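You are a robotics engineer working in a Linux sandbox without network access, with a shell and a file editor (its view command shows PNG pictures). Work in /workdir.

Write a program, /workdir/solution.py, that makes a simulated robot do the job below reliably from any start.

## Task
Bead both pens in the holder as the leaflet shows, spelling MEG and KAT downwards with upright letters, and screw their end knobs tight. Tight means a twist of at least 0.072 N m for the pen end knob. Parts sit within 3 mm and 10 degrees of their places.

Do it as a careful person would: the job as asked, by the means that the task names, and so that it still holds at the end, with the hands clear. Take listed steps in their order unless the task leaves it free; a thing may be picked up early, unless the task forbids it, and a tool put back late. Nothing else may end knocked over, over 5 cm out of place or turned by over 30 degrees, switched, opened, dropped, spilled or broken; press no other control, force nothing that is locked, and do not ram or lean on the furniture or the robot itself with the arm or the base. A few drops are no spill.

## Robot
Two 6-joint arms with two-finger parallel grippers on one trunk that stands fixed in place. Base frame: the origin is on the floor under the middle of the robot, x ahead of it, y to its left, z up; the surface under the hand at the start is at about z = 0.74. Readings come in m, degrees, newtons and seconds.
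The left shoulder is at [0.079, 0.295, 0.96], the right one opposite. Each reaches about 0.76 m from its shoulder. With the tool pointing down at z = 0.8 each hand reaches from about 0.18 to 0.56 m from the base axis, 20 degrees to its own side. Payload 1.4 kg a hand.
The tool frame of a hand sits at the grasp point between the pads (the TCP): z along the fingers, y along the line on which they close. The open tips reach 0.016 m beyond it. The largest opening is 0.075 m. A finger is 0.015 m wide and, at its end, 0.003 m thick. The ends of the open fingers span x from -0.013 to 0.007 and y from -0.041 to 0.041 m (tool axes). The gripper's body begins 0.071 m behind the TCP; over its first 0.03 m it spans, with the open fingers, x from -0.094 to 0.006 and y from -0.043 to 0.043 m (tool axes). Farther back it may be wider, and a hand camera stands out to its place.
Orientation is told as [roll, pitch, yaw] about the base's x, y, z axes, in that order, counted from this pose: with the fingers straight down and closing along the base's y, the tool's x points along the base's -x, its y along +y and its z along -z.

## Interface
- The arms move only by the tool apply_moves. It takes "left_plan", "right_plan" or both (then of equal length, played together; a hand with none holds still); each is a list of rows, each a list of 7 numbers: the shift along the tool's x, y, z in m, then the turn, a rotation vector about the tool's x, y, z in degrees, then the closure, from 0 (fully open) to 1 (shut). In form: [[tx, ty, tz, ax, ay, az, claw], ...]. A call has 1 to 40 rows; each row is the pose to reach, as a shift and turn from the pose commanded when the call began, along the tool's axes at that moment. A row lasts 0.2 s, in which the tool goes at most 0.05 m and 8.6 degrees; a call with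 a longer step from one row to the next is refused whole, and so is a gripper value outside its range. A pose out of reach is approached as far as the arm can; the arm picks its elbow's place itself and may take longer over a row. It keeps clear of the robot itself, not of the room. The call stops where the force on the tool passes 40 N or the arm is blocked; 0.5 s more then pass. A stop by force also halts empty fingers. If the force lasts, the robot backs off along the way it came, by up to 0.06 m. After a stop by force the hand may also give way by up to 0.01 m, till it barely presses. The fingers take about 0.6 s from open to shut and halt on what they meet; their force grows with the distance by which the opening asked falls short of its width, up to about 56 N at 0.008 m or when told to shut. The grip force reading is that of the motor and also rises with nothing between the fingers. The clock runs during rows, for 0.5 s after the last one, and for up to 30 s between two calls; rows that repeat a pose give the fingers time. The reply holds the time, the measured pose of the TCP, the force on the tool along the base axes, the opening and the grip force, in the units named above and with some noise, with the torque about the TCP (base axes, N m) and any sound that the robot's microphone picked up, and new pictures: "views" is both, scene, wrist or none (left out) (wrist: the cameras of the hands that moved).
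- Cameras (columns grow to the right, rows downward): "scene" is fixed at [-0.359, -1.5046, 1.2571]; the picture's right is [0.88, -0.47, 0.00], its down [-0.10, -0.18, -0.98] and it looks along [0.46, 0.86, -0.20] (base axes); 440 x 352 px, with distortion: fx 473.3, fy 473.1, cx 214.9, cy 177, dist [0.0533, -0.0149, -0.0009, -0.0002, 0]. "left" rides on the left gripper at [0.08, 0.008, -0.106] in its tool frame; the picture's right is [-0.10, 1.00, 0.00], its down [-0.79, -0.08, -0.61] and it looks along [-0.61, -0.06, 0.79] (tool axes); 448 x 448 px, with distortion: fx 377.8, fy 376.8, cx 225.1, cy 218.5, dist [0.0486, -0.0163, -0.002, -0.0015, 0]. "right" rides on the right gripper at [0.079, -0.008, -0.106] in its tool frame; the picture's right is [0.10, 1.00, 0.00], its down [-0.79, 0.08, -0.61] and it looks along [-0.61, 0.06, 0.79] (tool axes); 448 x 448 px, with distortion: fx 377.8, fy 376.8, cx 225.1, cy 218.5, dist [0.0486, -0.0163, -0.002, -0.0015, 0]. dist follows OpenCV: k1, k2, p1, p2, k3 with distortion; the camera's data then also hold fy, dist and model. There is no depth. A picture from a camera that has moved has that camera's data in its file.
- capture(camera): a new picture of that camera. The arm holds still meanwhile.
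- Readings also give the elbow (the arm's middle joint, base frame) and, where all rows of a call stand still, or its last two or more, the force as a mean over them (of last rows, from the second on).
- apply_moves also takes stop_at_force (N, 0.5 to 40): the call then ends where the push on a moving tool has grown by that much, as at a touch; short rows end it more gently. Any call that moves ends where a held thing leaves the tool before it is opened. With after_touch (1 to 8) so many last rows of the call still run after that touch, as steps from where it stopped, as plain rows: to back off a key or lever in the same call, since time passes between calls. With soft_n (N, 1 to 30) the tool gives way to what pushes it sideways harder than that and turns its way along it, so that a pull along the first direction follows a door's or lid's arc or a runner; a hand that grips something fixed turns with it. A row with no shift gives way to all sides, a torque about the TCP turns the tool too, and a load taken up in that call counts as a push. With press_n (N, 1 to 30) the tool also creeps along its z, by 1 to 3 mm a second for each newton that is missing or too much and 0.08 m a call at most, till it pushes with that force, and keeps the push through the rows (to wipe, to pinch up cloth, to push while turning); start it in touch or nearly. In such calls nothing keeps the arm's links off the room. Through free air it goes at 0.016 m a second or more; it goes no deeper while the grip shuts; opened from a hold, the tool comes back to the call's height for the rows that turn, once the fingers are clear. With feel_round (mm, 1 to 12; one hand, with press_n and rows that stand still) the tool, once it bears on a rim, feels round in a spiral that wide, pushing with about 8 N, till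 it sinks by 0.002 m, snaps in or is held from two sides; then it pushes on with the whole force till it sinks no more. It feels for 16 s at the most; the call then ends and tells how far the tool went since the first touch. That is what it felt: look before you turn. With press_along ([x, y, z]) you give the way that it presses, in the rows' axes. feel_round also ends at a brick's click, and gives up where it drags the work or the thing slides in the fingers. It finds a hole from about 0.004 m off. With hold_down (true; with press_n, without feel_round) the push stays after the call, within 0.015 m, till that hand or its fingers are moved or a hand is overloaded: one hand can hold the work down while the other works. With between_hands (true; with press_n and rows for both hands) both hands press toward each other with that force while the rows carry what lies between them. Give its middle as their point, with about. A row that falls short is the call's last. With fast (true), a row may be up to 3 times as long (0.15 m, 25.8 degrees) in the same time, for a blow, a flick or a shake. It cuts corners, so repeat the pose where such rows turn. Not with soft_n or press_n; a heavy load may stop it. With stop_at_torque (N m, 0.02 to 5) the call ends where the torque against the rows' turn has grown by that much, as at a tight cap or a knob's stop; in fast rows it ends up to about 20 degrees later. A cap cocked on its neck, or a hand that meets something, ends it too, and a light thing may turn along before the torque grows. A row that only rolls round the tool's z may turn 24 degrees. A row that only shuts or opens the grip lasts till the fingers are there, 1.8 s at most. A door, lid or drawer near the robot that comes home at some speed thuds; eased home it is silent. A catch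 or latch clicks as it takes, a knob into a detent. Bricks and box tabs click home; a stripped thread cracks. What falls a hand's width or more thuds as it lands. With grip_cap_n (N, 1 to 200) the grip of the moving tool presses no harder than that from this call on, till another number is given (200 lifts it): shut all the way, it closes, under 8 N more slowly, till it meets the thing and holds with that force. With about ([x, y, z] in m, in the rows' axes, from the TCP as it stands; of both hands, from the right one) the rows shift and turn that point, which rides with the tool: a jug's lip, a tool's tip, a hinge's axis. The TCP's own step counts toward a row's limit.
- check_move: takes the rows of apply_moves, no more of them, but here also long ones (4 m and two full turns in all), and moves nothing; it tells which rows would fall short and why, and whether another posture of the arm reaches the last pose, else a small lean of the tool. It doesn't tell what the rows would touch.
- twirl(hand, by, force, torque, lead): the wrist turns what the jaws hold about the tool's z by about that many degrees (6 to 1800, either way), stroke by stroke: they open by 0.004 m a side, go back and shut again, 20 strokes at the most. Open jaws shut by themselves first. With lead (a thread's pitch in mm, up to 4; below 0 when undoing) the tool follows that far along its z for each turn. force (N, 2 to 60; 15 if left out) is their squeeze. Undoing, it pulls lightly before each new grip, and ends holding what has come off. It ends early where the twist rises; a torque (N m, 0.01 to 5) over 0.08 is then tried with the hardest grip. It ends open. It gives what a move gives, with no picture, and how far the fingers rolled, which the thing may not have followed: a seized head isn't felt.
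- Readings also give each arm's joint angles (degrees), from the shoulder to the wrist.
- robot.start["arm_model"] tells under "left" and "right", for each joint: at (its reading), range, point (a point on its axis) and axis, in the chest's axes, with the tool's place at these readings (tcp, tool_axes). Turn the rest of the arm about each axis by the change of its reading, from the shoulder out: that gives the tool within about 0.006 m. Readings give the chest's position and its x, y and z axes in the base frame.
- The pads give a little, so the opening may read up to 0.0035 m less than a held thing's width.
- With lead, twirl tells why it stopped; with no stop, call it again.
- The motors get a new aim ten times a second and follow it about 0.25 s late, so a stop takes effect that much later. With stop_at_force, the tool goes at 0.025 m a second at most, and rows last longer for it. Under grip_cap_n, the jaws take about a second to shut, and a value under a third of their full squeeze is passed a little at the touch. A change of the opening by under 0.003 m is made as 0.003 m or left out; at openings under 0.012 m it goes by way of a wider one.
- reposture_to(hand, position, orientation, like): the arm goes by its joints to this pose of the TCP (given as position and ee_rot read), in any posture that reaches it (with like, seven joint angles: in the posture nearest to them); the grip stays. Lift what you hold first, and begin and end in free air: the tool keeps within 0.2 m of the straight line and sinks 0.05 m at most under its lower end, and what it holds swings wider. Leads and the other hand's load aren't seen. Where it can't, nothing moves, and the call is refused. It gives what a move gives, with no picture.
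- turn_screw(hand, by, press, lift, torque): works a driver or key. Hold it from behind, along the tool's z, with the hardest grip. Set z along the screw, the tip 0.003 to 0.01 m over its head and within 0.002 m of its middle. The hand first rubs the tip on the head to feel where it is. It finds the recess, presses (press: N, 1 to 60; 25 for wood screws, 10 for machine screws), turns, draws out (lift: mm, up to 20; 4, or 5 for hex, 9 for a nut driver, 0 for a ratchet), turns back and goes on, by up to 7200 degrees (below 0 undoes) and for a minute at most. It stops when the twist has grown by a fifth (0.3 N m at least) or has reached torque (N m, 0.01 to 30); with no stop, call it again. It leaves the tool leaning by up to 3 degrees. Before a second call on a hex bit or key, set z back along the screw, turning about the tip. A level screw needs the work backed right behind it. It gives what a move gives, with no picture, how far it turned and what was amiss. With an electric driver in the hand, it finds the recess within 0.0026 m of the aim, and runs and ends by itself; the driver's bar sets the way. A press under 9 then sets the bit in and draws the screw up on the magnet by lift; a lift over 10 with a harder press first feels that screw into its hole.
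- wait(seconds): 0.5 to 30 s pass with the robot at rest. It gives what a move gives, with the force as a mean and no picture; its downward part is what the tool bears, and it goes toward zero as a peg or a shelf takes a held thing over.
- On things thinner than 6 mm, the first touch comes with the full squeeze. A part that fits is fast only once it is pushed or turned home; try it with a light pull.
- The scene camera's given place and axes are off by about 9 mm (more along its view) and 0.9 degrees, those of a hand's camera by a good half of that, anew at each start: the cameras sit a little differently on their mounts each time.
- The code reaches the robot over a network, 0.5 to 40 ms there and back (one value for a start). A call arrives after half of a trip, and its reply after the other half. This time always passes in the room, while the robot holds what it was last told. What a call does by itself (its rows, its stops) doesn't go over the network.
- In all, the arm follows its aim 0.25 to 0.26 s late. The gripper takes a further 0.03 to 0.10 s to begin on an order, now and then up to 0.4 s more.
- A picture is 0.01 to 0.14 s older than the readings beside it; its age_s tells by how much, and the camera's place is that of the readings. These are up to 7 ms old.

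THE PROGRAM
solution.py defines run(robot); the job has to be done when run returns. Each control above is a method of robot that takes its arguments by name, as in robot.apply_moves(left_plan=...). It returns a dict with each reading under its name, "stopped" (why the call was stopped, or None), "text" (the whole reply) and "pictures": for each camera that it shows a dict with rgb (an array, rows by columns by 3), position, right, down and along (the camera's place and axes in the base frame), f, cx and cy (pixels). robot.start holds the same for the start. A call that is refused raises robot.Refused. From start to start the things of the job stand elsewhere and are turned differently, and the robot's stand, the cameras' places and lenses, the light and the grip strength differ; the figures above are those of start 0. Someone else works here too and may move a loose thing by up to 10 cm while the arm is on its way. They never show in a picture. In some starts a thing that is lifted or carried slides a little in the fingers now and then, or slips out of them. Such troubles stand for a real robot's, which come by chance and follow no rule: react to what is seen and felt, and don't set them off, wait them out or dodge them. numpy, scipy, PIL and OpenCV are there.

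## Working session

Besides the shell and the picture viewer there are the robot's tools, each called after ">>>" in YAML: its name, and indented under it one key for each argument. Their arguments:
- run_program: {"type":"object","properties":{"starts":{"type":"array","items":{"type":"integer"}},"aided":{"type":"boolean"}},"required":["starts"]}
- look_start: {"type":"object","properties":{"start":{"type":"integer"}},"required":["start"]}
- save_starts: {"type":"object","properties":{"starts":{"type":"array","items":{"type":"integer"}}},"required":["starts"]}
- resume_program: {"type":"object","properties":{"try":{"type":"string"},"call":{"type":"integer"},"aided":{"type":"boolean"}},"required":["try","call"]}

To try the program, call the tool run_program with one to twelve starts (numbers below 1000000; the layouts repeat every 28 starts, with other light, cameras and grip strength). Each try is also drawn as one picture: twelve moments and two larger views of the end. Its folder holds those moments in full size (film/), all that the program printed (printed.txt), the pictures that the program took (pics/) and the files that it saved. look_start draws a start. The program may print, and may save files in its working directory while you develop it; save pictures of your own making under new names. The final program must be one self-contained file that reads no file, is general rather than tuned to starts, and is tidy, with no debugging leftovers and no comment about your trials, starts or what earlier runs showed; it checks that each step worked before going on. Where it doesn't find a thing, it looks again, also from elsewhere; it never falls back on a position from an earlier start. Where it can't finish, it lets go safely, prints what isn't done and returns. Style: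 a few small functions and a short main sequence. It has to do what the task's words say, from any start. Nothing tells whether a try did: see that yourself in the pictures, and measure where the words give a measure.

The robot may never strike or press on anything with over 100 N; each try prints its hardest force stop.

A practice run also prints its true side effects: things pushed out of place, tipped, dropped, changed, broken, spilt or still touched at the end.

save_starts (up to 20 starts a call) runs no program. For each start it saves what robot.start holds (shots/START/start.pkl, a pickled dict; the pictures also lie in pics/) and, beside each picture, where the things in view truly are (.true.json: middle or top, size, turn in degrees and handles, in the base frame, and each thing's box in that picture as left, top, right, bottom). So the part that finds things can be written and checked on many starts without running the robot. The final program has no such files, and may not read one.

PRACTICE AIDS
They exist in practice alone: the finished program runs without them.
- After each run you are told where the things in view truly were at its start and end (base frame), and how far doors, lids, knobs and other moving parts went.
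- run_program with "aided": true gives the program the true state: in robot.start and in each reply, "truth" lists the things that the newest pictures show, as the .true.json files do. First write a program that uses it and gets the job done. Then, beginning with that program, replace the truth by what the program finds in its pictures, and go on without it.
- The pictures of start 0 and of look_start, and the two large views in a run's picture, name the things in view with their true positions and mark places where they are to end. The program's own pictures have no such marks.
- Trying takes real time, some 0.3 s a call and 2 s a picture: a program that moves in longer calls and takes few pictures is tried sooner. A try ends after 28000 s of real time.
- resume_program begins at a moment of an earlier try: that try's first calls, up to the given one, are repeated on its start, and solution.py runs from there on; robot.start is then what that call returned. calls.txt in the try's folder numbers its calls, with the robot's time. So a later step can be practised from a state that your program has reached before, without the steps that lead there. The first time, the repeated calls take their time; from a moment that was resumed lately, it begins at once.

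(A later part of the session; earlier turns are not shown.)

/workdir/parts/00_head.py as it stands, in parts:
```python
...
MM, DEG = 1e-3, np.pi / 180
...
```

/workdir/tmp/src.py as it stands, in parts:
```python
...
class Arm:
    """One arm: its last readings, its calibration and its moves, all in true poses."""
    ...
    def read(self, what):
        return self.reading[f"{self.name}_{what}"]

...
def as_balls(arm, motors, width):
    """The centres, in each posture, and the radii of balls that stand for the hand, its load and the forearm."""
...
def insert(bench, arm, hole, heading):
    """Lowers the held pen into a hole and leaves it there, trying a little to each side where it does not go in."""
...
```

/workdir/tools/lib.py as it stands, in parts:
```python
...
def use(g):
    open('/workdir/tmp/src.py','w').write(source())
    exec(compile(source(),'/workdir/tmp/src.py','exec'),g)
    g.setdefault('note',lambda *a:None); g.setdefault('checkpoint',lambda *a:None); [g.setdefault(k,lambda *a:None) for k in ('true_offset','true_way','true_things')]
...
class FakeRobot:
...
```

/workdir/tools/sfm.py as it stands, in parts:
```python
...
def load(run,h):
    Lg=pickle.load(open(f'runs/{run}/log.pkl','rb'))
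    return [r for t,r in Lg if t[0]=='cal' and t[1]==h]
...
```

```bash
cd /workdir && cat > tools/texts.py <<'EOF'
import sys,pickle,glob,re,collections
for run in sorted(glob.glob(f'/workdir/runs/{sys.argv[1]}*')):
    log=pickle.load(open(f'{run}/log.pkl','rb')); base=log[0][1].get('base',0)
    for i,(n,k,r) in enumerate(log):
        extra=[l for l in r.get('text','').split('\n') if l and not re.match(r'(t|left_|right_|chest|truth|view|picture)',l) and 'pics/' not in l]
        if extra or r.get('stopped'): print(run[-11:],i+base,r.get('stopped'),' | '.join(extra)[:330])
EOF
python3 tools/texts.py 024 | head -70
```

```text
024_start28 1 None left joints allow a turn about the tool's z of: [40.0, -40.0]
024_start28 2 None right joints allow a turn about the tool's z of: [50.0, -50.0]
024_start28 3 None left joints allow a turn about the tool's z of: [150.0, -100.0]
024_start28 4 None left joints allow a turn about the tool's z of: [150.0, -100.0]
024_start28 5 None left joints allow a turn about the tool's z of: [180.0, -80.0]
024_start28 6 None left joints allow a turn about the tool's z of: [180.0, -80.0]
024_start28 7 None left joints allow a turn about the tool's z of: [140.0, -100.0]
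024_start28 8 None left joints allow a turn about the tool's z of: [140.0, -100.0]
024_start28 9 None left joints allow a turn about the tool's z of: [140.0, -100.0]
024_start28 10 None left joints allow a turn about the tool's z of: [140.0, -100.0]
024_start28 11 None left joints allow a turn about the tool's z of: [140.0, -100.0]
024_start28 12 None left joints allow a turn about the tool's z of: [140.0, -100.0]
024_start28 13 None left joints allow a turn about the tool's z of: [60.0, -170.0]
024_start28 14 None left joints allow a turn about the tool's z of: [60.0, -170.0]
024_start28 15 None left joints allow a turn about the tool's z of: [100.0, -130.0]
024_start28 16 None left joints allow a turn about the tool's z of: [100.0, -130.0]
024_start28 17 None left joints allow a turn about the tool's z of: [120.0, -110.0]
024_start28 18 None left joints allow a turn about the tool's z of: [120.0, -110.0]
024_start28 19 None left joints allow a turn about the tool's z of: [130.0, -110.0]
024_start28 20 None left joints allow a turn about the tool's z of: [130.0, -110.0]
024_start28 21 None left joints allow a turn about the tool's z of: [20.0, -40.0]
024_start28 22 None left joints allow a turn about the tool's z of: [20.0, -40.0]
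024_start28 23 None left joints allow a turn about the tool's z of: [140.0, -100.0]
024_start28 24 None left joints allow a turn about the tool's z of: [140.0, -100.0]
024_start28 25 None left joints allow a turn about the tool's z of: [130.0, -110.0]
024_start28 26 None left joints allow a turn about the tool's z of: [130.0, -110.0]
024_start28 27 None left joints allow a turn about the tool's z of: [200.0, -40.0]
024_start28 28 None left joints allow a turn about the tool's z of: [200.0, -40.0]
024_start28 29 None left joints allow a turn about the tool's z of: [170.0, -70.0]
024_start28 30 None left joints allow a turn about the tool's z of: [170.0, -70.0]
024_start28 31 None left joints allow a turn about the tool's z of: [90.0, -160.0]
024_start28 32 None left joints allow a turn about the tool's z of: [90.0, -160.0]
024_start28 33 None left joints allow a turn about the tool's z of: [50.0, -50.0]
024_start28 34 None right joints allow a turn about the tool's z of: [100.0, -150.0]
024_start28 35 None right joints allow a turn about the tool's z of: [100.0, -150.0]
024_start28 36 None right joints allow a turn about the tool's z of: [80.0, -180.0]
024_start28 37 None right joints allow a turn about the tool's z of: [80.0, -180.0]
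024_start28 38 None right joints allow a turn about the tool's z of: [100.0, -140.0]
024_start28 39 None right joints allow a turn about the tool's z of: [100.0, -140.0]
024_start28 40 None right joints allow a turn about the tool's z of: [100.0, -140.0]
024_start28 41 None right joints allow a turn about the tool's z of: [100.0, -140.0]
024_start28 42 None right joints allow a turn about the tool's z of: [100.0, -140.0]
024_start28 43 None right joints allow a turn about the tool's z of: [100.0, -140.0]
024_start28 44 None right joints allow a turn about the tool's z of: [170.0, -60.0]
024_start28 45 None right joints allow a turn about the tool's z of: [170.0, -60.0]
024_start28 46 None right joints allow a turn about the tool's z of: [130.0, -100.0]
024_start28 47 None right joints allow a turn about the tool's z of: [130.0, -100.0]
024_start28 48 None right joints allow a turn about the tool's z of: [110.0, -120.0]
024_start28 49 None right joints allow a turn about the tool's z of: [110.0, -120.0]
024_start28 50 None right joints allow a turn about the tool's z of: [110.0, -130.0]
024_start28 51 None right joints allow a turn about the tool's z of: [110.0, -130.0]
024_start28 52 None right joints allow a turn about the tool's z of: [40.0, -30.0]
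024_start28 53 None right joints allow a turn about the tool's z of: [40.0, -30.0]
024_start28 54 None right joints allow a turn about the tool's z of: [100.0, -140.0]
024_start28 55 None right joints allow a turn about the tool's z of: [100.0, -140.0]
024_start28 56 None right joints allow a turn about the tool's z of: [110.0, -130.0]
024_start28 57 None right joints allow a turn about the tool's z of: [110.0, -130.0]
024_start28 58 None right joints allow a turn about the tool's z of: [40.0, -200.0]
024_start28 59 None right joints allow a turn about the tool's z of: [40.0, -200.0]
024_start28 60 None right joints allow a turn about the tool's z of: [70.0, -170.0]
024_start28 61 None right joints allow a turn about the tool's z of: [70.0, -170.0]
024_start28 62 None right joints allow a turn about the tool's z of: [160.0, -90.0]
024_start28 63 None right joints allow a turn about the tool's z of: [160.0, -90.0]
024_start28 64 None right joints allow a turn about the tool's z of: [40.0, -40.0]
024_start28 65 None left joints allow a turn about the tool's z of: [60.0, -180.0]
024_start28 66 None left joints allow a turn about the tool's z of: [60.0, -180.0]
024_start28 67 None left joints allow a turn about the tool's z of: [180.0, -60.0]
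024_start28 68 None left joints allow a turn about the tool's z of: [180.0, -60.0]
024_start28 69 None left joints allow a turn about the tool's z of: [120.0, -120.0]
024_start28 70 None left joints allow a turn about the tool's z of: [120.0, -120.0]Traceback (most recent call last):
  File "/workdir/tools/texts.py", line 6, in <module>
    if extra or r.get('stopped'): print(run[-11:],i+base,r.get('stopped'),' | '.join(extra)[:330])
                                  ~~~~~^^^^^^^^^^^^^^^^^^^^^^^^^^^^^^^^^^^^^^^^^^^^^^^^^^^^^^^^^^^
BrokenPipeError: [Errno 32] Broken pipe
```

```bash
cd /workdir && sed -i "s/(t|left_|right_|chest|truth|view|picture)/(t|left_|right_|chest|truth|view|picture|left joints allow|right joints allow)/" tools/texts.py && python3 tools/texts.py 024 > tmp/texts.txt; wc -l tmp/texts.txt; cut -c1-300 tmp/texts.txt | head -60
```

```text
1329 tmp/texts.txt
024_start28 85 None left hand out of reach, approached as far as the arm can: row 14 (row 14: joint 4 at its end (1 is at the shoulder); short by 0.011 m and 1.0 degrees)
024_start28 106 stopped in row 6 (left hand): the force on the tool changed by as much as was asked; the commanded pose now lies on the row's line, as far along as the tool got stopped in row 6 (left hand): the force on the tool changed by as much as was asked; the commanded pose now lies on the row
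024_start28 112 stopped in row 6 (left hand): the force on the tool changed by as much as was asked; the commanded pose now lies on the row's line, as far along as the tool got stopped in row 6 (left hand): the force on the tool changed by as much as was asked; the commanded pose now lies on the row
024_start28 113 stopped in row 2 (left hand): the force on the tool changed by as much as was asked; the commanded pose now lies on the row's line, as far along as the tool got stopped in row 2 (left hand): the force on the tool changed by as much as was asked; the commanded pose now lies on the row
024_start28 122 None left hand out of reach, approached as far as the arm can: row 12 (row 12: joint 4 at its end (1 is at the shoulder); short by 0.008 m and 1.0 degrees)
024_start28 135 None left hand out of reach, approached as far as the arm can: row 19 (row 19: joint 4 at its end (1 is at the shoulder); short by 0.006 m and 1.0 degrees)
024_start28 148 None right hand out of reach, approached as far as the arm can: row 14 (row 14: joint 4 at its end (1 is at the shoulder); short by 0.005 m and 0.0 degrees)
024_start28 173 None left hand out of reach, approached as far as the arm can: row 20 (row 20: joint 4 at its end (1 is at the shoulder); short by 0.016 m and 1.0 degrees)
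024_start28 180 None right hand out of reach, approached as far as the arm can: row 14 (row 14: joint 4 at its end (1 is at the shoulder); short by 0.004 m and 0.0 degrees)
024_start28 211 None left hand out of reach, approached as far as the arm can: row 8 (row 8: joint 4 at its end (1 is at the shoulder); short by 0.008 m and 3.0 degrees)
024_start28 242 None right hand out of reach, approached as far as the arm can: row 8 (row 8: joint 4 at its end (1 is at the shoulder); short by 0.013 m and 5.0 degrees)
024_start28 276 None left hand out of reach, approached as far as the arm can: row 12 (row 12: joint 4 at its end (1 is at the shoulder); short by 0.006 m and 0.0 degrees)
024_start28 277 None right hand out of reach, approached as far as the arm can: row 14 (row 14: joint 4 at its end (1 is at the shoulder); short by 0.008 m and 1.0 degrees)
024_start28 306 None left hand out of reach, approached as far as the arm can: row 13 (row 13: joint 4 at its end (1 is at the shoulder); short by 0.007 m and 1.0 degrees)
024_start28 332 None right hand out of reach, approached as far as the arm can: row 13 (row 13: joint 4 at its end (1 is at the shoulder); short by 0.007 m and 1.0 degrees)
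024_start28 368 None left hand out of reach, approached as far as the arm can: row 11 (row 11: joint 4 at its end (1 is at the shoulder); short by 0.008 m and 1.0 degrees)
024_start28 394 None right hand out of reach, approached as far as the arm can: row 13 (row 13: joint 4 at its end (1 is at the shoulder); short by 0.009 m and 1.0 degrees)
024_start28 442 None left hand out of reach, approached as far as the arm can: row 13 (row 13: joint 4 at its end (1 is at the shoulder); short by 0.006 m and 0.0 degrees)
024_start28 443 None right hand out of reach, approached as far as the arm can: row 12 (row 12: joint 4 at its end (1 is at the shoulder); short by 0.005 m and 1.0 degrees)
024_start28 484 None left hand out of reach, approached as far as the arm can: row 11 (row 11: joint 4 at its end (1 is at the shoulder); short by 0.007 m and 1.0 degrees)
024_start28 532 None left hand out of reach, approached as far as the arm can: row 13 (row 13: joint 4 at its end (1 is at the shoulder); short by 0.008 m and 1.0 degrees)
024_start28 533 None right hand out of reach, approached as far as the arm can: row 12 (row 12: joint 4 at its end (1 is at the shoulder); short by 0.005 m and 1.0 degrees)
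024_start28 578 None left hand out of reach, approached as far as the arm can: row 11 (row 11: joint 4 at its end (1 is at the shoulder); short by 0.006 m and 0.0 degrees)
024_start28 579 None right hand out of reach, approached as far as the arm can: row 14 (row 14: joint 4 at its end (1 is at the shoulder); short by 0.007 m and 1.0 degrees)
024_start28 610 None right hand out of reach, approached as far as the arm can: row 12 (row 12: joint 4 at its end (1 is at the shoulder); short by 0.004 m and 0.0 degrees)
024_start28 617 None left hand out of reach, approached as far as the arm can: row 19 (row 19: joint 4 at its end (1 is at the shoulder); short by 0.005 m and 1.0 degrees)
024_start28 624 None right hand out of reach, approached as far as the arm can: row 14 (row 14: joint 4 at its end (1 is at the shoulder); short by 0.004 m and 0.0 degrees)
024_start28 674 None left hand out of reach, approached as far as the arm can: row 9 (row 9: joint 4 at its end (1 is at the shoulder); short by 0.009 m and 3.0 degrees)
024_start28 705 None right hand out of reach, approached as far as the arm can: row 9 (row 9: joint 4 at its end (1 is at the shoulder); short by 0.012 m and 5.0 degrees)
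024_start28 730 None left hand out of reach, approached as far as the arm can: row 20 (row 20: joint 4 at its end (1 is at the shoulder); short by 0.011 m and 1.0 degrees)
024_start28 733 None left hand out of reach, approached as far as the arm can: row 12 (row 12: joint 4 at its end (1 is at the shoulder); short by 0.003 m and 0.0 degrees)
024_start28 758 None left hand out of reach, approached as far as the arm can: row 19 (row 19: joint 4 at its end (1 is at the shoulder); short by 0.006 m and 1.0 degrees)
024_start28 789 None left hand out of reach, approached as far as the arm can: row 7 (row 7: joint 4 at its end (1 is at the shoulder); short by 0.009 m and 3.0 degrees)
024_start28 820 None right hand out of reach, approached as far as the arm can: row 7 (row 7: joint 4 at its end (1 is at the shoulder); short by 0.01 m and 3.0 degrees)
024_start28 834 None right hand out of reach, approached as far as the arm can: row 14 (row 14: joint 4 at its end (1 is at the shoulder); short by 0.003 m and 0.0 degrees)
024_start28 853 None left hand out of reach, approached as far as the arm can: row 21 (row 21: joint 4 at its end (1 is at the shoulder); short by 0.011 m and 1.0 degrees)
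024_start28 881 None left hand out of reach, approached as far as the arm can: row 19 (row 19: joint 4 at its end (1 is at the shoulder); short by 0.008 m and 1.0 degrees)
024_start28 912 None left hand out of reach, approached as far as the arm can: row 8 (row 8: joint 4 at its end (1 is at the shoulder); short by 0.008 m and 3.0 degrees)
024_start28 943 None right hand out of reach, approached as far as the arm can: row 8 (row 8: joint 4 at its end (1 is at the shoulder); short by 0.007 m and 3.0 degrees)
024_start28 950 None left hand out of reach, approached as far as the arm can: row 19 (row 19: joint 4 at its end (1 is at the shoulder); short by 0.007 m and 1.0 degrees)
024_start28 957 None right hand out of reach, approached as far as the arm can: row 14 (row 14: joint 4 at its end (1 is at the shoulder); short by 0.004 m and 0.0 degrees)
024_start28 964 None left hand out of reach, approached as far as the arm can: row 13 (row 13: joint 4 at its end (1 is at the shoulder); short by 0.008 m and 1.0 degrees)
024_start28 977 None right hand out of reach, approached as far as the arm can: row 13 (row 13: joint 4 at its end (1 is at the shoulder); short by 0.005 m and 0.0 degrees)
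024_start28 980 None left hand out of reach, approached as far as the arm can: row 12 (row 12: joint 4 at its end (1 is at the shoulder); short by 0.006 m and 1.0 degrees)
024_start28 999 None left hand out of reach, approached as far as the arm can: row 20 (row 20: joint 4 at its end (1 is at the shoulder); short by 0.01 m and 1.0 degrees)
024_start28 1037 None left hand out of reach, approached as far as the arm can: row 9 (row 9: joint 4 at its end (1 is at the shoulder); short by 0.011 m and 5.0 degrees)
024_start28 1068 None right hand out of reach, approached as far as the arm can: row 9 (row 9: joint 4 at its end (1 is at the shoulder); short by 0.009 m and 3.0 degrees)
024_start28 1093 None left hand out of reach, approached as far as the arm can: row 21 (row 21: joint 4 at its end (1 is at the shoulder); short by 0.019 m and 2.0 degrees)
024_start28 1096 None left hand out of reach, approached as far as the arm can: row 12 (row 12: joint 4 at its end (1 is at the shoulder); short by 0.006 m and 0.0 degrees)
024_start29 148 stopped in row 2 (right hand): the force on the tool changed by as much as was asked; the commanded pose now lies on the row's line, as far along as the tool got right hand out of reach, approached as far as the arm can: row 1 (row 1: the arm would meet the other arm; short by 0.007 
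024_start29 149 None right hand out of reach, approached as far as the arm can: row 1 (row 1: the arm would meet the other arm; short by 0.009 m and 0.0 degrees)
024_start29 155 None right hand out of reach, approached as far as the arm can: row 2 (row 2: the arm would meet the other arm; short by 0.003 m and 0.0 degrees)
024_start29 179 None right hand out of reach, approached as far as the arm can: row 1 (row 1: the arm would meet the other arm; short by 0.006 m and 0.0 degrees)
024_start29 203 None right hand out of reach, approached as far as the arm can: row 1 (row 1: the arm would meet the other arm; short by 0.007 m and 0.0 degrees)
024_start29 222 None right hand out of reach, approached as far as the arm can: row 1 (row 1: the arm would meet the other arm; short by 0.008 m and 0.0 degrees)
024_start29 280 None right hand out of reach, approached as far as the arm can: row 3 (row 3: the arm would meet the other arm; short by 0.006 m and 0.0 degrees)
024_start29 282 None right hand out of reach, approached as far as the arm can: row 1 (row 1: the arm would meet the other arm; short by 0.008 m and 0.0 degrees)
024_start29 283 None right hand out of reach, approached as far as the arm can: row 1 (row 1: the arm would meet the other arm; short by 0.022 m and 3.0 degrees)
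024_start33 94 None right hand out of reach, approached as far as the arm can: row 14 (row 14: joint 4 at its end (1 is at the shoulder); short by 0.01 m and 1.0 degrees)
024_start33 101 None right hand out of reach, approached as far as the arm can: row 17 (row 17: joint 4 at its end (1 is at the shoulder); short by 0.012 m and 1.0 degrees)
```

```bash
cd /workdir && grep -o "(row [0-9]*: [^;]*;" tmp/texts.txt | sed 's/row [0-9]*: //' | sort | uniq -c; grep -v "joint 4 at its end\|changed by as much" tmp/texts.txt | cut -c1-260 | awk '{k=$1; c[k]++; if (c[k]<=8) print}' | grep -v start29 | head -50; python3 - <<'EOF'
import pickle
s=pickle.load(open('/workdir/shots/0/start.pkl','rb'))
print(s['arm_model']['left'])
EOF
```

```text
     71 (joint 4 at its end (1 is at the shoulder);
      1 (the arm can't take that pose from this posture;
     18 (the arm would meet the other arm;
024_start33 290 None left hand out of reach, approached as far as the arm can: row 6 (row 6: the arm can't take that pose from this posture; short by 0.018 m and 4.0 degrees)
024_start33 350 None left hand out of reach, approached as far as the arm can: row 3 (row 3: the arm would meet the other arm; short by 0.004 m and 0.0 degrees)
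024_start33 351 None left hand out of reach, approached as far as the arm can: row 1 (row 1: the arm would meet the other arm; short by 0.034 m and 2.0 degrees)
024_start33 354 None left hand out of reach, approached as far as the arm can: row 1 (row 1: the arm would meet the other arm; short by 0.035 m and 0.0 degrees)
024_start35 168 stopped in row 1 (left hand): the force on the tool passed its limit at 40 N (the readings are from after the stop); the commanded pose is now the measured one stops so far: 1, the hardest at 40 N | stopped in row 1 (left hand): the force on th
024_start35 169 None stops so far: 1, the hardest at 40 N
024_start35 170 None stops so far: 1, the hardest at 40 N
024_start35 171 None stops so far: 1, the hardest at 40 N
024_start35 172 None stops so far: 1, the hardest at 40 N
024_start35 173 None stops so far: 1, the hardest at 40 N
024_start35 174 None stops so far: 1, the hardest at 40 N
024_start35 176 None stops so far: 1, the hardest at 40 N
024_start36 501 stopped in row 1 (right hand): the force on the tool passed its limit at 40 N (the readings are from after the stop); the commanded pose is now the measured one stops so far: 1, the hardest at 40 N | stopped in row 1 (right hand): the force on 
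024_start36 502 None stops so far: 1, the hardest at 40 N
024_start36 503 None stops so far: 1, the hardest at 40 N
024_start36 504 None stops so far: 1, the hardest at 40 N
024_start36 505 None stops so far: 1, the hardest at 40 N
024_start36 506 None stops so far: 1, the hardest at 40 N
024_start36 507 None stops so far: 1, the hardest at 40 N
024_start36 508 None stops so far: 1, the hardest at 40 N
024_start40 379 None left hand out of reach, approached as far as the arm can: row 4 (row 4: the arm would meet the other arm; short by 0.007 m and 0.0 degrees)
024_start40 380 None left hand out of reach, approached as far as the arm can: row 1 (row 1: the arm would meet the other arm; short by 0.031 m and 2.0 degrees)
024_start41 65 None right hand out of reach, approached as far as the arm can: row 20 (row 20: the arm would meet the other arm; short by 0.029 m and 2.0 degrees)
024_start41 70 None right hand out of reach, approached as far as the arm can: row 20 (row 20: the arm would meet the other arm; short by 0.036 m and 2.0 degrees)
024_start41 75 None right hand out of reach, approached as far as the arm can: row 19 (row 19: the arm would meet the other arm; short by 0.015 m and 1.0 degrees)
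024_start41 80 None right hand out of reach, approached as far as the arm can: row 19 (row 19: the arm would meet the other arm; short by 0.007 m and 0.0 degrees)
{'at': [13.02, 9.09, 0.0, 96.32, 74.63, 89.92, 12.96], 'range': [[-148.0, 173.0], [-88.0, 118.0], [0.0, 0.0], [2.0, 175.0], [-88.0, 88.0], [2.0, 178.0], [-118.0, 118.0]], 'point': [[0.06, 0.3, -0.0409], [0.0795, 0.2955, 0.0], [0.0795, 0.2955, 0.0], [0.1201, 0.2861, 0.2607], [0.3658, 0.2293, 0.2535], [0.4042, 0.2204, 0.1794], [0.3657, 0.2293, 0.1442]], 'axis': [[0.0, 0.0, -1.0], [0.2253, 0.9743, 0.0], [0.0, 0.0, 0.0], [0.2253, 0.9743, 0.0], [0.2253, 0.9743, 0.0], [0.9743, -0.2253, -0.0006], [0.001, 0.0013, 1.0]], 'slides': [False, False, False, False, False, False, False], 'tcp': [0.3216, 0.2292, 0.0132], 'tool_axes': [[-1.0, 0.001, 0.001], [0.001, 1.0, -0.0013], [-0.001, -0.0013, -1.0]]}
```

```bash
cd /workdir && cat parts/58_survey.py parts/55_bench.py; cat > tools/t50.py <<'EOF'
import sys; sys.path.insert(0,'/workdir/tools')
from lib import *
use(globals())
for run,calls in (('024_start29',[148,149,155,179,203,222,280,282]),('024_start33',[350,351]),('024_start40',[379,380]),('024_start41',[65,70,75,80])):
    log=pickle.load(open(f'/workdir/runs/{run}/log.pkl','rb'))
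    rb=FakeRobot(log[0][2]);arms=[Arm(rb,'left'),Arm(rb,'right')]
    for c in calls:
        for a in arms:a.reading=log[c][2]
        (c1,r1),(c2,r2)=[as_balls(a,a.motors,a.read('grip_width')) for a in arms]
        D=cdist(c1,c2)-r1[:,None]-r2
        i,j=np.unravel_index(D.argmin(),D.shape)
        print(run,c,round(D.min()*1000),i,j,len(r1),(arms[0].motors/DEG).round(),(arms[1].motors/DEG).round(),c1[i].round(3),c2[j].round(3))
EOF
python3 tools/t50.py
```

```text
# ---------------------------------------------------------------- the first look round

# For the left arm: x, y and z of the tool, its heading, tilt and roll in degrees, and the closure.
SURVEY = np.array([(0.24, 0.22, 0.99, 0, 0, 0, 0.9), (0.22, 0.26, 1.0, 35, 0, 0, 0.25), (0.38, 0.26, 0.965, 15, 0, 0, 0.25),
                   (0.5, 0.25, 0.96, 10, 15, 0, 0.25), (0.44, 0.27, 0.96, -10, 25, 25, 0.9), (0.45, 0.28, 0.96, -55, 10, 0, 0.25),
                   (0.52, 0.2, 0.955, -25, 12, 0, 0.25), (0.56, 0.1, 0.96, -15, 32, 0, 0.9), (0.48, 0.06, 0.96, 0, 20, -25, 0.25),
                   (0.36, -0.02, 0.96, 30, 12, 0, 0.25), (0.41, 0.12, 0.955, -10, 0, 0, 0.25), (0.33, 0.15, 0.98, -20, 42, 0, 0.9),
                   (0.3, 0.1, 0.97, 40, 8, 0, 0.9), (0.25, 0.05, 0.99, 0, 0, 0, 0.25), (0.27, 0.24, 0.98, -45, 5, 0, 0.25)])


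def resting(arm):
    return pose((0.2, 0.3 * arm.side, 1.06), aim(0, 15 * DEG))


def sweep(arm, swing):
    """Shots of the table from well above the things, with the pattern swung about the arm's shoulder."""
    shots, swung = [], pose(arm.base, turn(Z, swing)) @ pose(-arm.base)
    for x, y, z, heading, tilt, roll, arm.claw in SURVEY:
        arm.glide(swung @ pose((x, y * arm.side, z), aim(heading * arm.side * DEG, tilt * DEG, roll * arm.side * DEG)))
        shots.append(arm.look())
    arm.glide(resting(arm))
    return shots


def survey(bench, inwards):
    return [shot for arm in bench.arms for shot in sweep(arm, -arm.side * inwards)]


def survey_aside(bench, inwards):
    """More shots where the work stands off to one side."""
    arm = bench.left if bench.heading > 0 else bench.right
    return sweep(arm, bench.heading - arm.side * inwards) if abs(bench.heading) > 20 * DEG else []


def take_stock(bench, inwards):
    """Calibrates the arms and finds everything."""
    for arm in bench.arms:
        arm.glide(resting(arm))
    shots = survey(bench, inwards)
    calibrate(bench.arms, shots)
    bench.holder = find_block(shots, HOLDER, woodness)
    more = survey_aside(bench, inwards)
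    if more:
        shots += more
        calibrate(bench.arms, shots)
        bench.holder = find_block(shots, HOLDER, woodness)
    bench.find_blocks(shots)
    bench.level(shots)
    bench.read_dots(shots)
    bench.find_pens(shots)
    bench.find_pieces(shots)
    checkpoint((bench, shots), 'survey')
    if set(bench.sockets) != set(NAMES):
        raise Trouble("the dots on the holder were not read")


def look_again(bench):
    """Finds the loose things anew, from other places than before."""
    bench.looks += 1
    inwards = bench.looks % 3 * 7 * DEG
    park(bench)
    shots = survey(bench, inwards) + survey_aside(bench, inwards)
    bench.find_blocks(shots)
    bench.find_pens(shots)
    bench.find_pieces(shots)
    checkpoint((bench, shots), 'again')


# ---------------------------------------------------------------- what is known of the bench

BOARD_TOP = TABLE + 8 * MM
BEAM = Box(pose((0.045, 0, 0.823)), np.array([0.12, 0.44, 0.033]))
SIDE_WALL = 0.46


class Bench:
    """The arms, and where the things are."""

    def __init__(self, robot):
        self.arms = self.left, self.right = Arm(robot, "left"), Arm(robot, "right")
        self.holder = self.rack = self.board = None
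        self.sockets, self.pens, self.pieces, self.clutter, self.looks = {}, {}, [], [], 0

    def other(self, arm):
        return self.right if arm is self.left else self.left

    @property
    def heading(self):
        return yaw_of(self.holder)

    @property
    def tabs(self):
        return box_round(self.holder, in_mm(block(24, 194, -46, -39)))

    def floor(self, points):
        """The height of what things stand on at some points."""
        flat = points * [1, 1, 0] + self.board[2, 3] * Z
        return np.where(box_round(self.board, BOARD).distance(flat) < MM, BOARD_TOP, TABLE)

    def remember(self, piece):
        if piece.shape is PEN:
            self.pens[piece.name] = piece
        else:
            self.pieces.append(piece)

    def forget(self, piece):
        self.pens = {name: pen for name, pen in self.pens.items() if pen is not piece}
        self.pieces = [other for other in self.pieces if other is not piece]

    def boxes(self, but=None):
        """The large things, without one that is being handled and the board that it stands on."""
        wall = Box(pose(axes=self.holder[:3, :3]) @ pose((SIDE_WALL + 1) * Y), np.array([2, 1, 2]))
        boxes = [BEAM, wall, self.tabs, box_round(self.holder, HOLDER), box_round(self.rack, RACK)]
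        if but is None or self.floor(but.place) == TABLE:
            boxes.append(box_round(raised(self.board, 2 * MM), BOARD))
        return boxes + [box_round(pen.pose, in_mm(block(17, 17, 0, 165))) for pen in self.pens.values() if pen is not but]

    def balls(self, but=None):
        """The small things, as rows of x, y, z and radius."""
        pieces = [np.r_[piece.place, 9.5 * MM] for piece in self.pieces if piece is not but]
        return np.reshape(pieces + [np.r_[place, 18 * MM] for place in self.clutter], (-1, 4))

    def find_blocks(self, shots):
        away = np.linalg.norm((GRID - self.holder[:3, 3])[..., :2], axis=-1)
        self.rack = find_block(shots, RACK, woodness, (away > 0.08) & (away < 0.36))
        self.board = find_block(shots, BOARD, lightness, (away > 0.1) & (away < 0.33))
        for arm in self.arms:
            arm.screens[:] = [box_round(self.holder, HOLDER), box_round(self.rack, RACK)]

    def level(self, shots):
        """Sets the calibration level by the tops of the blocks."""
        blocks = ((self.holder, HOLDER), (self.rack, RACK), (self.board, BOARD))
        corners = np.vstack([carry(frame, shape[1]) for frame, shape in blocks])
        heights = np.repeat([TABLE + np.ptp(shape[0][:, 2]) for _, shape in blocks], 8)
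        change = levelling(corners, heights)
        for arm in self.arms:
            arm.stand = change @ arm.stand
        for shot in shots:
            shot.tool = change @ shot.tool
        self.holder, self.rack, self.board = [pose((change @ frame)[:3, 3], turn(Z, yaw_of(frame))) for frame, _ in blocks]

    def read_dots(self, shots):
        """Notes which socket belongs to which colour."""
        for socket in SOCKETS:
            dot = carry(self.holder, (socket + DOT)[None])[0]
            facing = sorted(watching(shots, dot, 30), key=lambda shot: unit(shot.eye - dot) @ self.holder[:3, 0])
            self.sockets[colour_at(facing[:3], dot)] = carry(self.holder, socket[None])[0]

    def find_pens(self, shots):
        """Notes the pens that stand in the rack."""
        for hole in carry(self.rack, RACK_HOLES):
            guess = pose(hole - 34 * MM * Z, self.rack[:3, :3] @ turn(Z, 30 * DEG))
            own = watching(shots, hole + 25 * MM * Z)
            if len(own) > 1:
                pen = Pen(colour_at(own, hole + 20 * MM * Z), guess).fitted(own, upright(1.5 * MM, MM, 0, 2 * DEG), reach=4)
                note('pen', pen.name, pen.place, pen.pose[:3, 2], round(pen.strength, 2))
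                if pen.name in self.sockets and pen.strength > 0.6:
                    self.pens[pen.name] = pen

    def find_pieces(self, shots):
        """Notes all that looks like a bead or a knob, and where the table is cluttered with other things."""
        points = GRID + (self.floor(GRID) + 7 * MM)[..., None] * Z
        spots = overhead(shots, lambda shot: shot.spottiness, points)
        busy = cv2.medianBlur(np.uint8(100 * spots), 25) / 100 - np.median(spots[spots > 0])
        self.pieces, self.clutter = [], []
        for cell in peaks(spots, 12 * MM, 0.6):
            own = watching(shots, points[cell])
            if busy[cell] > 0.1:
                self.clutter.append(points[cell])
            elif len(own) > 1 and self.tabs.distance(points[cell]) > 5 * MM:
                self.pieces.append(identify(own, points[cell]))
        for p in self.pieces: note('piece', p.name, p.place, 'up', p.pose[2, 2].round(1), round(p.strength, 2))


024_start29 148 30 53 2 63 [ -5.   1.  22. -61. -36. -39.] [ 50.  51. -39. -48. -35. -34.] [0.431 0.182 1.003] [0.435 0.123 0.998]
024_start29 149 30 53 2 63 [ -5.   1.  22. -61. -36. -39.] [ 50.  51. -39. -48. -35. -34.] [0.431 0.182 1.003] [0.435 0.123 0.998]
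024_start29 155 29 53 2 63 [ -5.   1.  22. -61. -36. -39.] [ 50.  51. -39. -49. -35. -34.] [0.433 0.18  1.001] [0.437 0.122 1.   ]
024_start29 179 30 53 2 63 [ -5.   1.  22. -61. -36. -39.] [ 49.  51. -39. -48. -34. -34.] [0.433 0.18  1.002] [0.438 0.121 0.999]
024_start29 203 29 53 2 63 [ -5.   1.  23. -62. -36. -39.] [ 49.  52. -42. -46. -33. -34.] [0.433 0.179 1.002] [0.44  0.121 0.997]
024_start29 222 28 53 2 63 [ -5.   1.  23. -62. -36. -39.] [ 49.  52. -42. -46. -34. -35.] [0.433 0.179 1.003] [0.438 0.122 0.999]
024_start29 280 26 55 10 63 [-20.   3.  22. -70. -25. -24.] [ 42.  39. -11. -65. -28. -29.] [0.421 0.095 1.039] [0.413 0.019 1.042]
024_start29 282 26 55 10 63 [-20.   3.  22. -70. -25. -24.] [ 42.  39. -11. -65. -28. -29.] [0.421 0.095 1.039] [0.413 0.019 1.041]
024_start33 350 37 3 29 63 [-41.  36.   2. -74.  27.  31.] [ 22.   7.  17. -66.  24.  21.] [ 0.452 -0.022  0.949] [ 0.437 -0.08   0.969]
024_start33 351 37 3 29 63 [-41.  36.   2. -74.  27.  31.] [ 22.   7.  17. -66.  24.  21.] [ 0.452 -0.022  0.949] [ 0.437 -0.08   0.969]
024_start40 379 36 6 29 63 [-42.  35.   5. -76.  26.  31.] [ 23.   6.  19. -69.  22.  24.] [ 0.466 -0.022  0.969] [ 0.442 -0.079  0.976]
024_start40 380 37 6 29 63 [-42.  35.   5. -76.  26.  31.] [ 23.   6.  19. -69.  22.  24.] [ 0.466 -0.021  0.969] [ 0.442 -0.079  0.976]
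024_start41 65 43 56 11 63 [  1. -28.  16.  -2.  -1.  -1.] [ 66.  57. -47. -44. -34. -41.] [0.247 0.262 1.13 ] [0.307 0.197 1.1  ]
024_start41 70 43 56 11 63 [ -0. -27.  15.  -5.  -2.   1.] [ 66.  56. -46. -44. -34. -40.] [0.258 0.261 1.134] [0.311 0.191 1.102]
024_start41 75 48 56 11 63 [  0. -27.  15.  -4.  -2.   1.] [ 65.  54. -45. -43. -34. -40.] [0.258 0.261 1.134] [0.314 0.185 1.111]
024_start41 80 45 56 11 63 [  1. -27.  16.  -5.  -3.  -0.] [ 65.  55. -45. -44. -34. -40.] [0.259 0.264 1.132] [0.312 0.19  1.104]
```

```bash
cd /workdir && grep -v "checkpoint\|piece " runs/024_start34/notes.txt | cut -c1-220 | sed -n '1,200p' | grep -v "^ \|^Trace\|^$" | tail -75
```

```text
[64] finger strength 1.49
[64] finger strength 1.66
[64] calibration 1575 2559 0.123 play 0.62
[64] left [-0.0768  0.2442 -0.0029  2.2578 -1.287  -5.3021] [ 0.      0.0206  0.0036  0.0159  0.0168 -0.0001] [ 68.5811   8.9563 -97.3774]
[64] right [ 0.117   0.6782  0.1568  0.4091 -1.8349 -0.4688] [0.     0.0158 0.0008 0.0146 0.0162 0.    ] [  75.4702   -3.4873 -108.7834]
[64] block [0.05  0.15  0.046] [ 0.4989 -0.0028  0.7853] [0.0, np.float64(1.73), np.float64(0.67), np.float64(0.65)]
[64] block [0.06 0.13 0.04] [0.4126 0.1908 0.7781] [0.0, np.float64(1.48), np.float64(1.17), np.float64(0.38)]
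[64] block [0.152 0.152 0.006] [ 0.5049 -0.2086  0.7448] [0.0, np.float64(1.52), np.float64(0.71), np.float64(0.78)]
[64] pen teal [0.3806 0.2048 0.746 ] [0.0224 0.0294 0.9993] 1.36
[64] pen pink [0.4451 0.177  0.7465] [-0.0036 -0.0007  1.    ] 1.25
[64] STEP the teal pen into the holder
[64]   grasp left teal 0.2 h/t/r/twist/lean [-24.  45.   0.   2.  46.]
[64]   grasp right teal 0.1 h/t/r/twist/lean [36. 45.  0.  1. 47.]
[70] examine pen teal [-0.1 -1.2 -0.3] 1.32 true (array([ 4.,  3., -0.]), 'yaw', -113.0, 96, 'tilt', 2, 3)
[70]   grasp right teal 0.1 h/t/r/twist/lean [36. 45.  0.  1. 48.]
[72] pick teal [-1.   1.2  0.1] 1.44 1.32
[80] hold teal [ 1.4  0.2 10.5] moved [ 0.2  0.2  0.2 -0.   0.8  0. ] 1.22 0.0102 true (array([ 4.,  2., -1.]), 'yaw', -113.0, 97, 'tilt', 3, 4)
[82] hold teal [ 1.4  0.2 10.7] moved [ 0.1 -0.   0.1  0.   0.1 -0. ] 1.29 0.0102 true (array([6., 3., 1.]), 'yaw', -150.0, 60, 'tilt', 0, 0)
[84] lower [ 0.3 -0.1 -0.7] [-2.9, -3.1, 3.5] False
[88] sits teal teal [-0.1  0.2 -0.2] 1.56 true (array([ 6.,  3., -1.]), 'yaw', -150.0, 0, 'tilt', 0, 0)
[88] STEP the pink pen into the holder
[89]   grasp left pink 0.1 h/t/r/twist/lean [-24.  45.   0.   0.  45.]
[89]   grasp right pink 0.2 h/t/r/twist/lean [36. 45.  0.  0. 45.]
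[95] examine pen pink [-0.9  1.5 -1.2] 1.21 true (array([5., 1., 0.]), 'yaw', -113.0, 96, 'tilt', 0, 0)
[95]   grasp left pink 0.2 h/t/r/twist/lean [-24.  45.   0.   0.  45.]
[97] pick pink [-0.1 -0.  -0.2] 1.46 1.21
[103] hold pink [ 0.4 -0.7 10.9] moved [ 0.2 -0.7  0.1  0.   2.7 -0. ] 1.45 0.0099 true (array([2., 2., 1.]), 'yaw', -113.0, 97, 'tilt', 0, 3)
[105] hold pink [ 0.3 -0.7 11.2] moved [ 0.1 -0.   0.1 -0.   0.3  0. ] 1.58 0.0099 true (array([3., 3., 1.]), 'yaw', -90.0, 119, 'tilt', 3, 0)
[107] lower [1.6 0.3 1.3] [-4.4, 1.8, 6.5] False
[111] sits pink pink [ 0.1  0.2 -0.7] 1.36 true (array([ 6.,  4., -1.]), 'yaw', -90.0, 0, 'tilt', 1, 0)
[111] STEP the white bead onto the pink pen
[112]   grasp left white 13.1 h/t/r/twist/lean [107. -30. -30.   0. -27.]
[112]   grasp right white 0.4 h/t/r/twist/lean [57. 35.  0.  0. 35.]
[118] examine white -> white [ 0.5746 -0.0851  0.7467] [-1.6 -0.5 -0.3] up 1.0 1.84 true (array([7., 4., 0.]), 'yaw', -157.0, 24, 'tilt', 0, 0)
[118]   grasp right white 0.5 h/t/r/twist/lean [64. 35.  0.  0. 35.]
[120] pick white [-0.8  0.1 -0.7] 1.61 1.84
[127] hold white [1.3 0.3 9.4] moved [-0.8  0.3 -0.6  0.   5.4  0. ] 1.02 0.0149 true (array([ 6.,  5., -1.]), 'yaw', -156.0, 24, 'tilt', 0, 5)
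[130] hold white [ 2.1  0.2 10. ] moved [ 0.8 -0.1  0.6 -0.  -1.4 -0. ] 1.44 0.0149 true (array([5., 4., 0.]), 'yaw', 140.0, -40, 'tilt', 5, 1)
[131]  way [  2.3   2.8 -11.1] misfit [0.5] true (array([  1.,   2., -10.]), 'yaw', 140.0, 'tilt', 5, 1)
[141] hold white [ 2.1  0.2 10. ] moved [ 0.  -0.   0.  -0.  -0.3  0. ] 1.37 0.0149 true (array([4., 5., 1.]), 'yaw', 140.0, -40, 'tilt', 4, 0)
[142]  way [ 0.3 -1.3 -4.8] misfit [0.3] true (array([-1., -2., -4.]), 'yaw', 140.0, 'tilt', 4, 1)
[145] hold white [ 2.1  0.2 10. ] moved [-0.   0.  -0.  -0.  -0.1 -0. ] 1.37 0.0149 true (array([3., 5., 1.]), 'yaw', 140.0, -40, 'tilt', 4, 0)
[146]  way [-0.  -0.8 -3.8] misfit [0.7] true (array([-1., -1., -3.]), 'yaw', 140.0, 'tilt', 4, 1)
[147] lower [-0.5 -1.4 -1. ] [2.5, 3.7, -0.4] True
[148] lower [0.6 0.9 1.9] [-4.4, -2.3, -1.0] False
[149] hold white [ 2.1  0.2 10. ] moved [ 0.  -0.   0.  -0.  -0.3 -0. ] 1.4 0.0149 true (array([4., 4., 1.]), 'yaw', 140.0, -40, 'tilt', 4, 1)
[150]  way [-0.4 -0.2 11.7] misfit [0.5] true (array([-1., -1., 12.]), 'yaw', 140.0, 'tilt', 4, 1)
[151] lower [-1.8 -0.6 -0.5] [-7.5, -7.6, 0.3] False
[155] sits white grey [-0.2  0.8 -0.2] 1.67 true (array([7., 3., 0.]), 'yaw', 140.0, 0, 'tilt', 0, 0)
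[155] STEP the black bead onto the teal pen
[157]   grasp left black 0.2 h/t/r/twist/lean [-53.  35.   0.   0.  35.]
[157]   grasp right black 0.5 h/t/r/twist/lean [57. 40.  0.  0. 40.]
[163] examine black -> black [0.6231 0.0019 0.7441] [ 0.3 -2.4 -2.1] up 1.0 0.75 true (array([4., 6., 3.]), 'yaw', -135.0, 10, 'tilt', 0, 0)
[163]   grasp left black 0.2 h/t/r/twist/lean [-50.  35.   0.   0.  35.]
[164] TROUBLE the left arm was held up on its way
[165] GIVING UP Traceback (most recent call last):
sol.Trouble: the left arm was held up on its way
During handling of the above exception, another exception occurred:
sol.Trouble: the left arm was held up on its way
```

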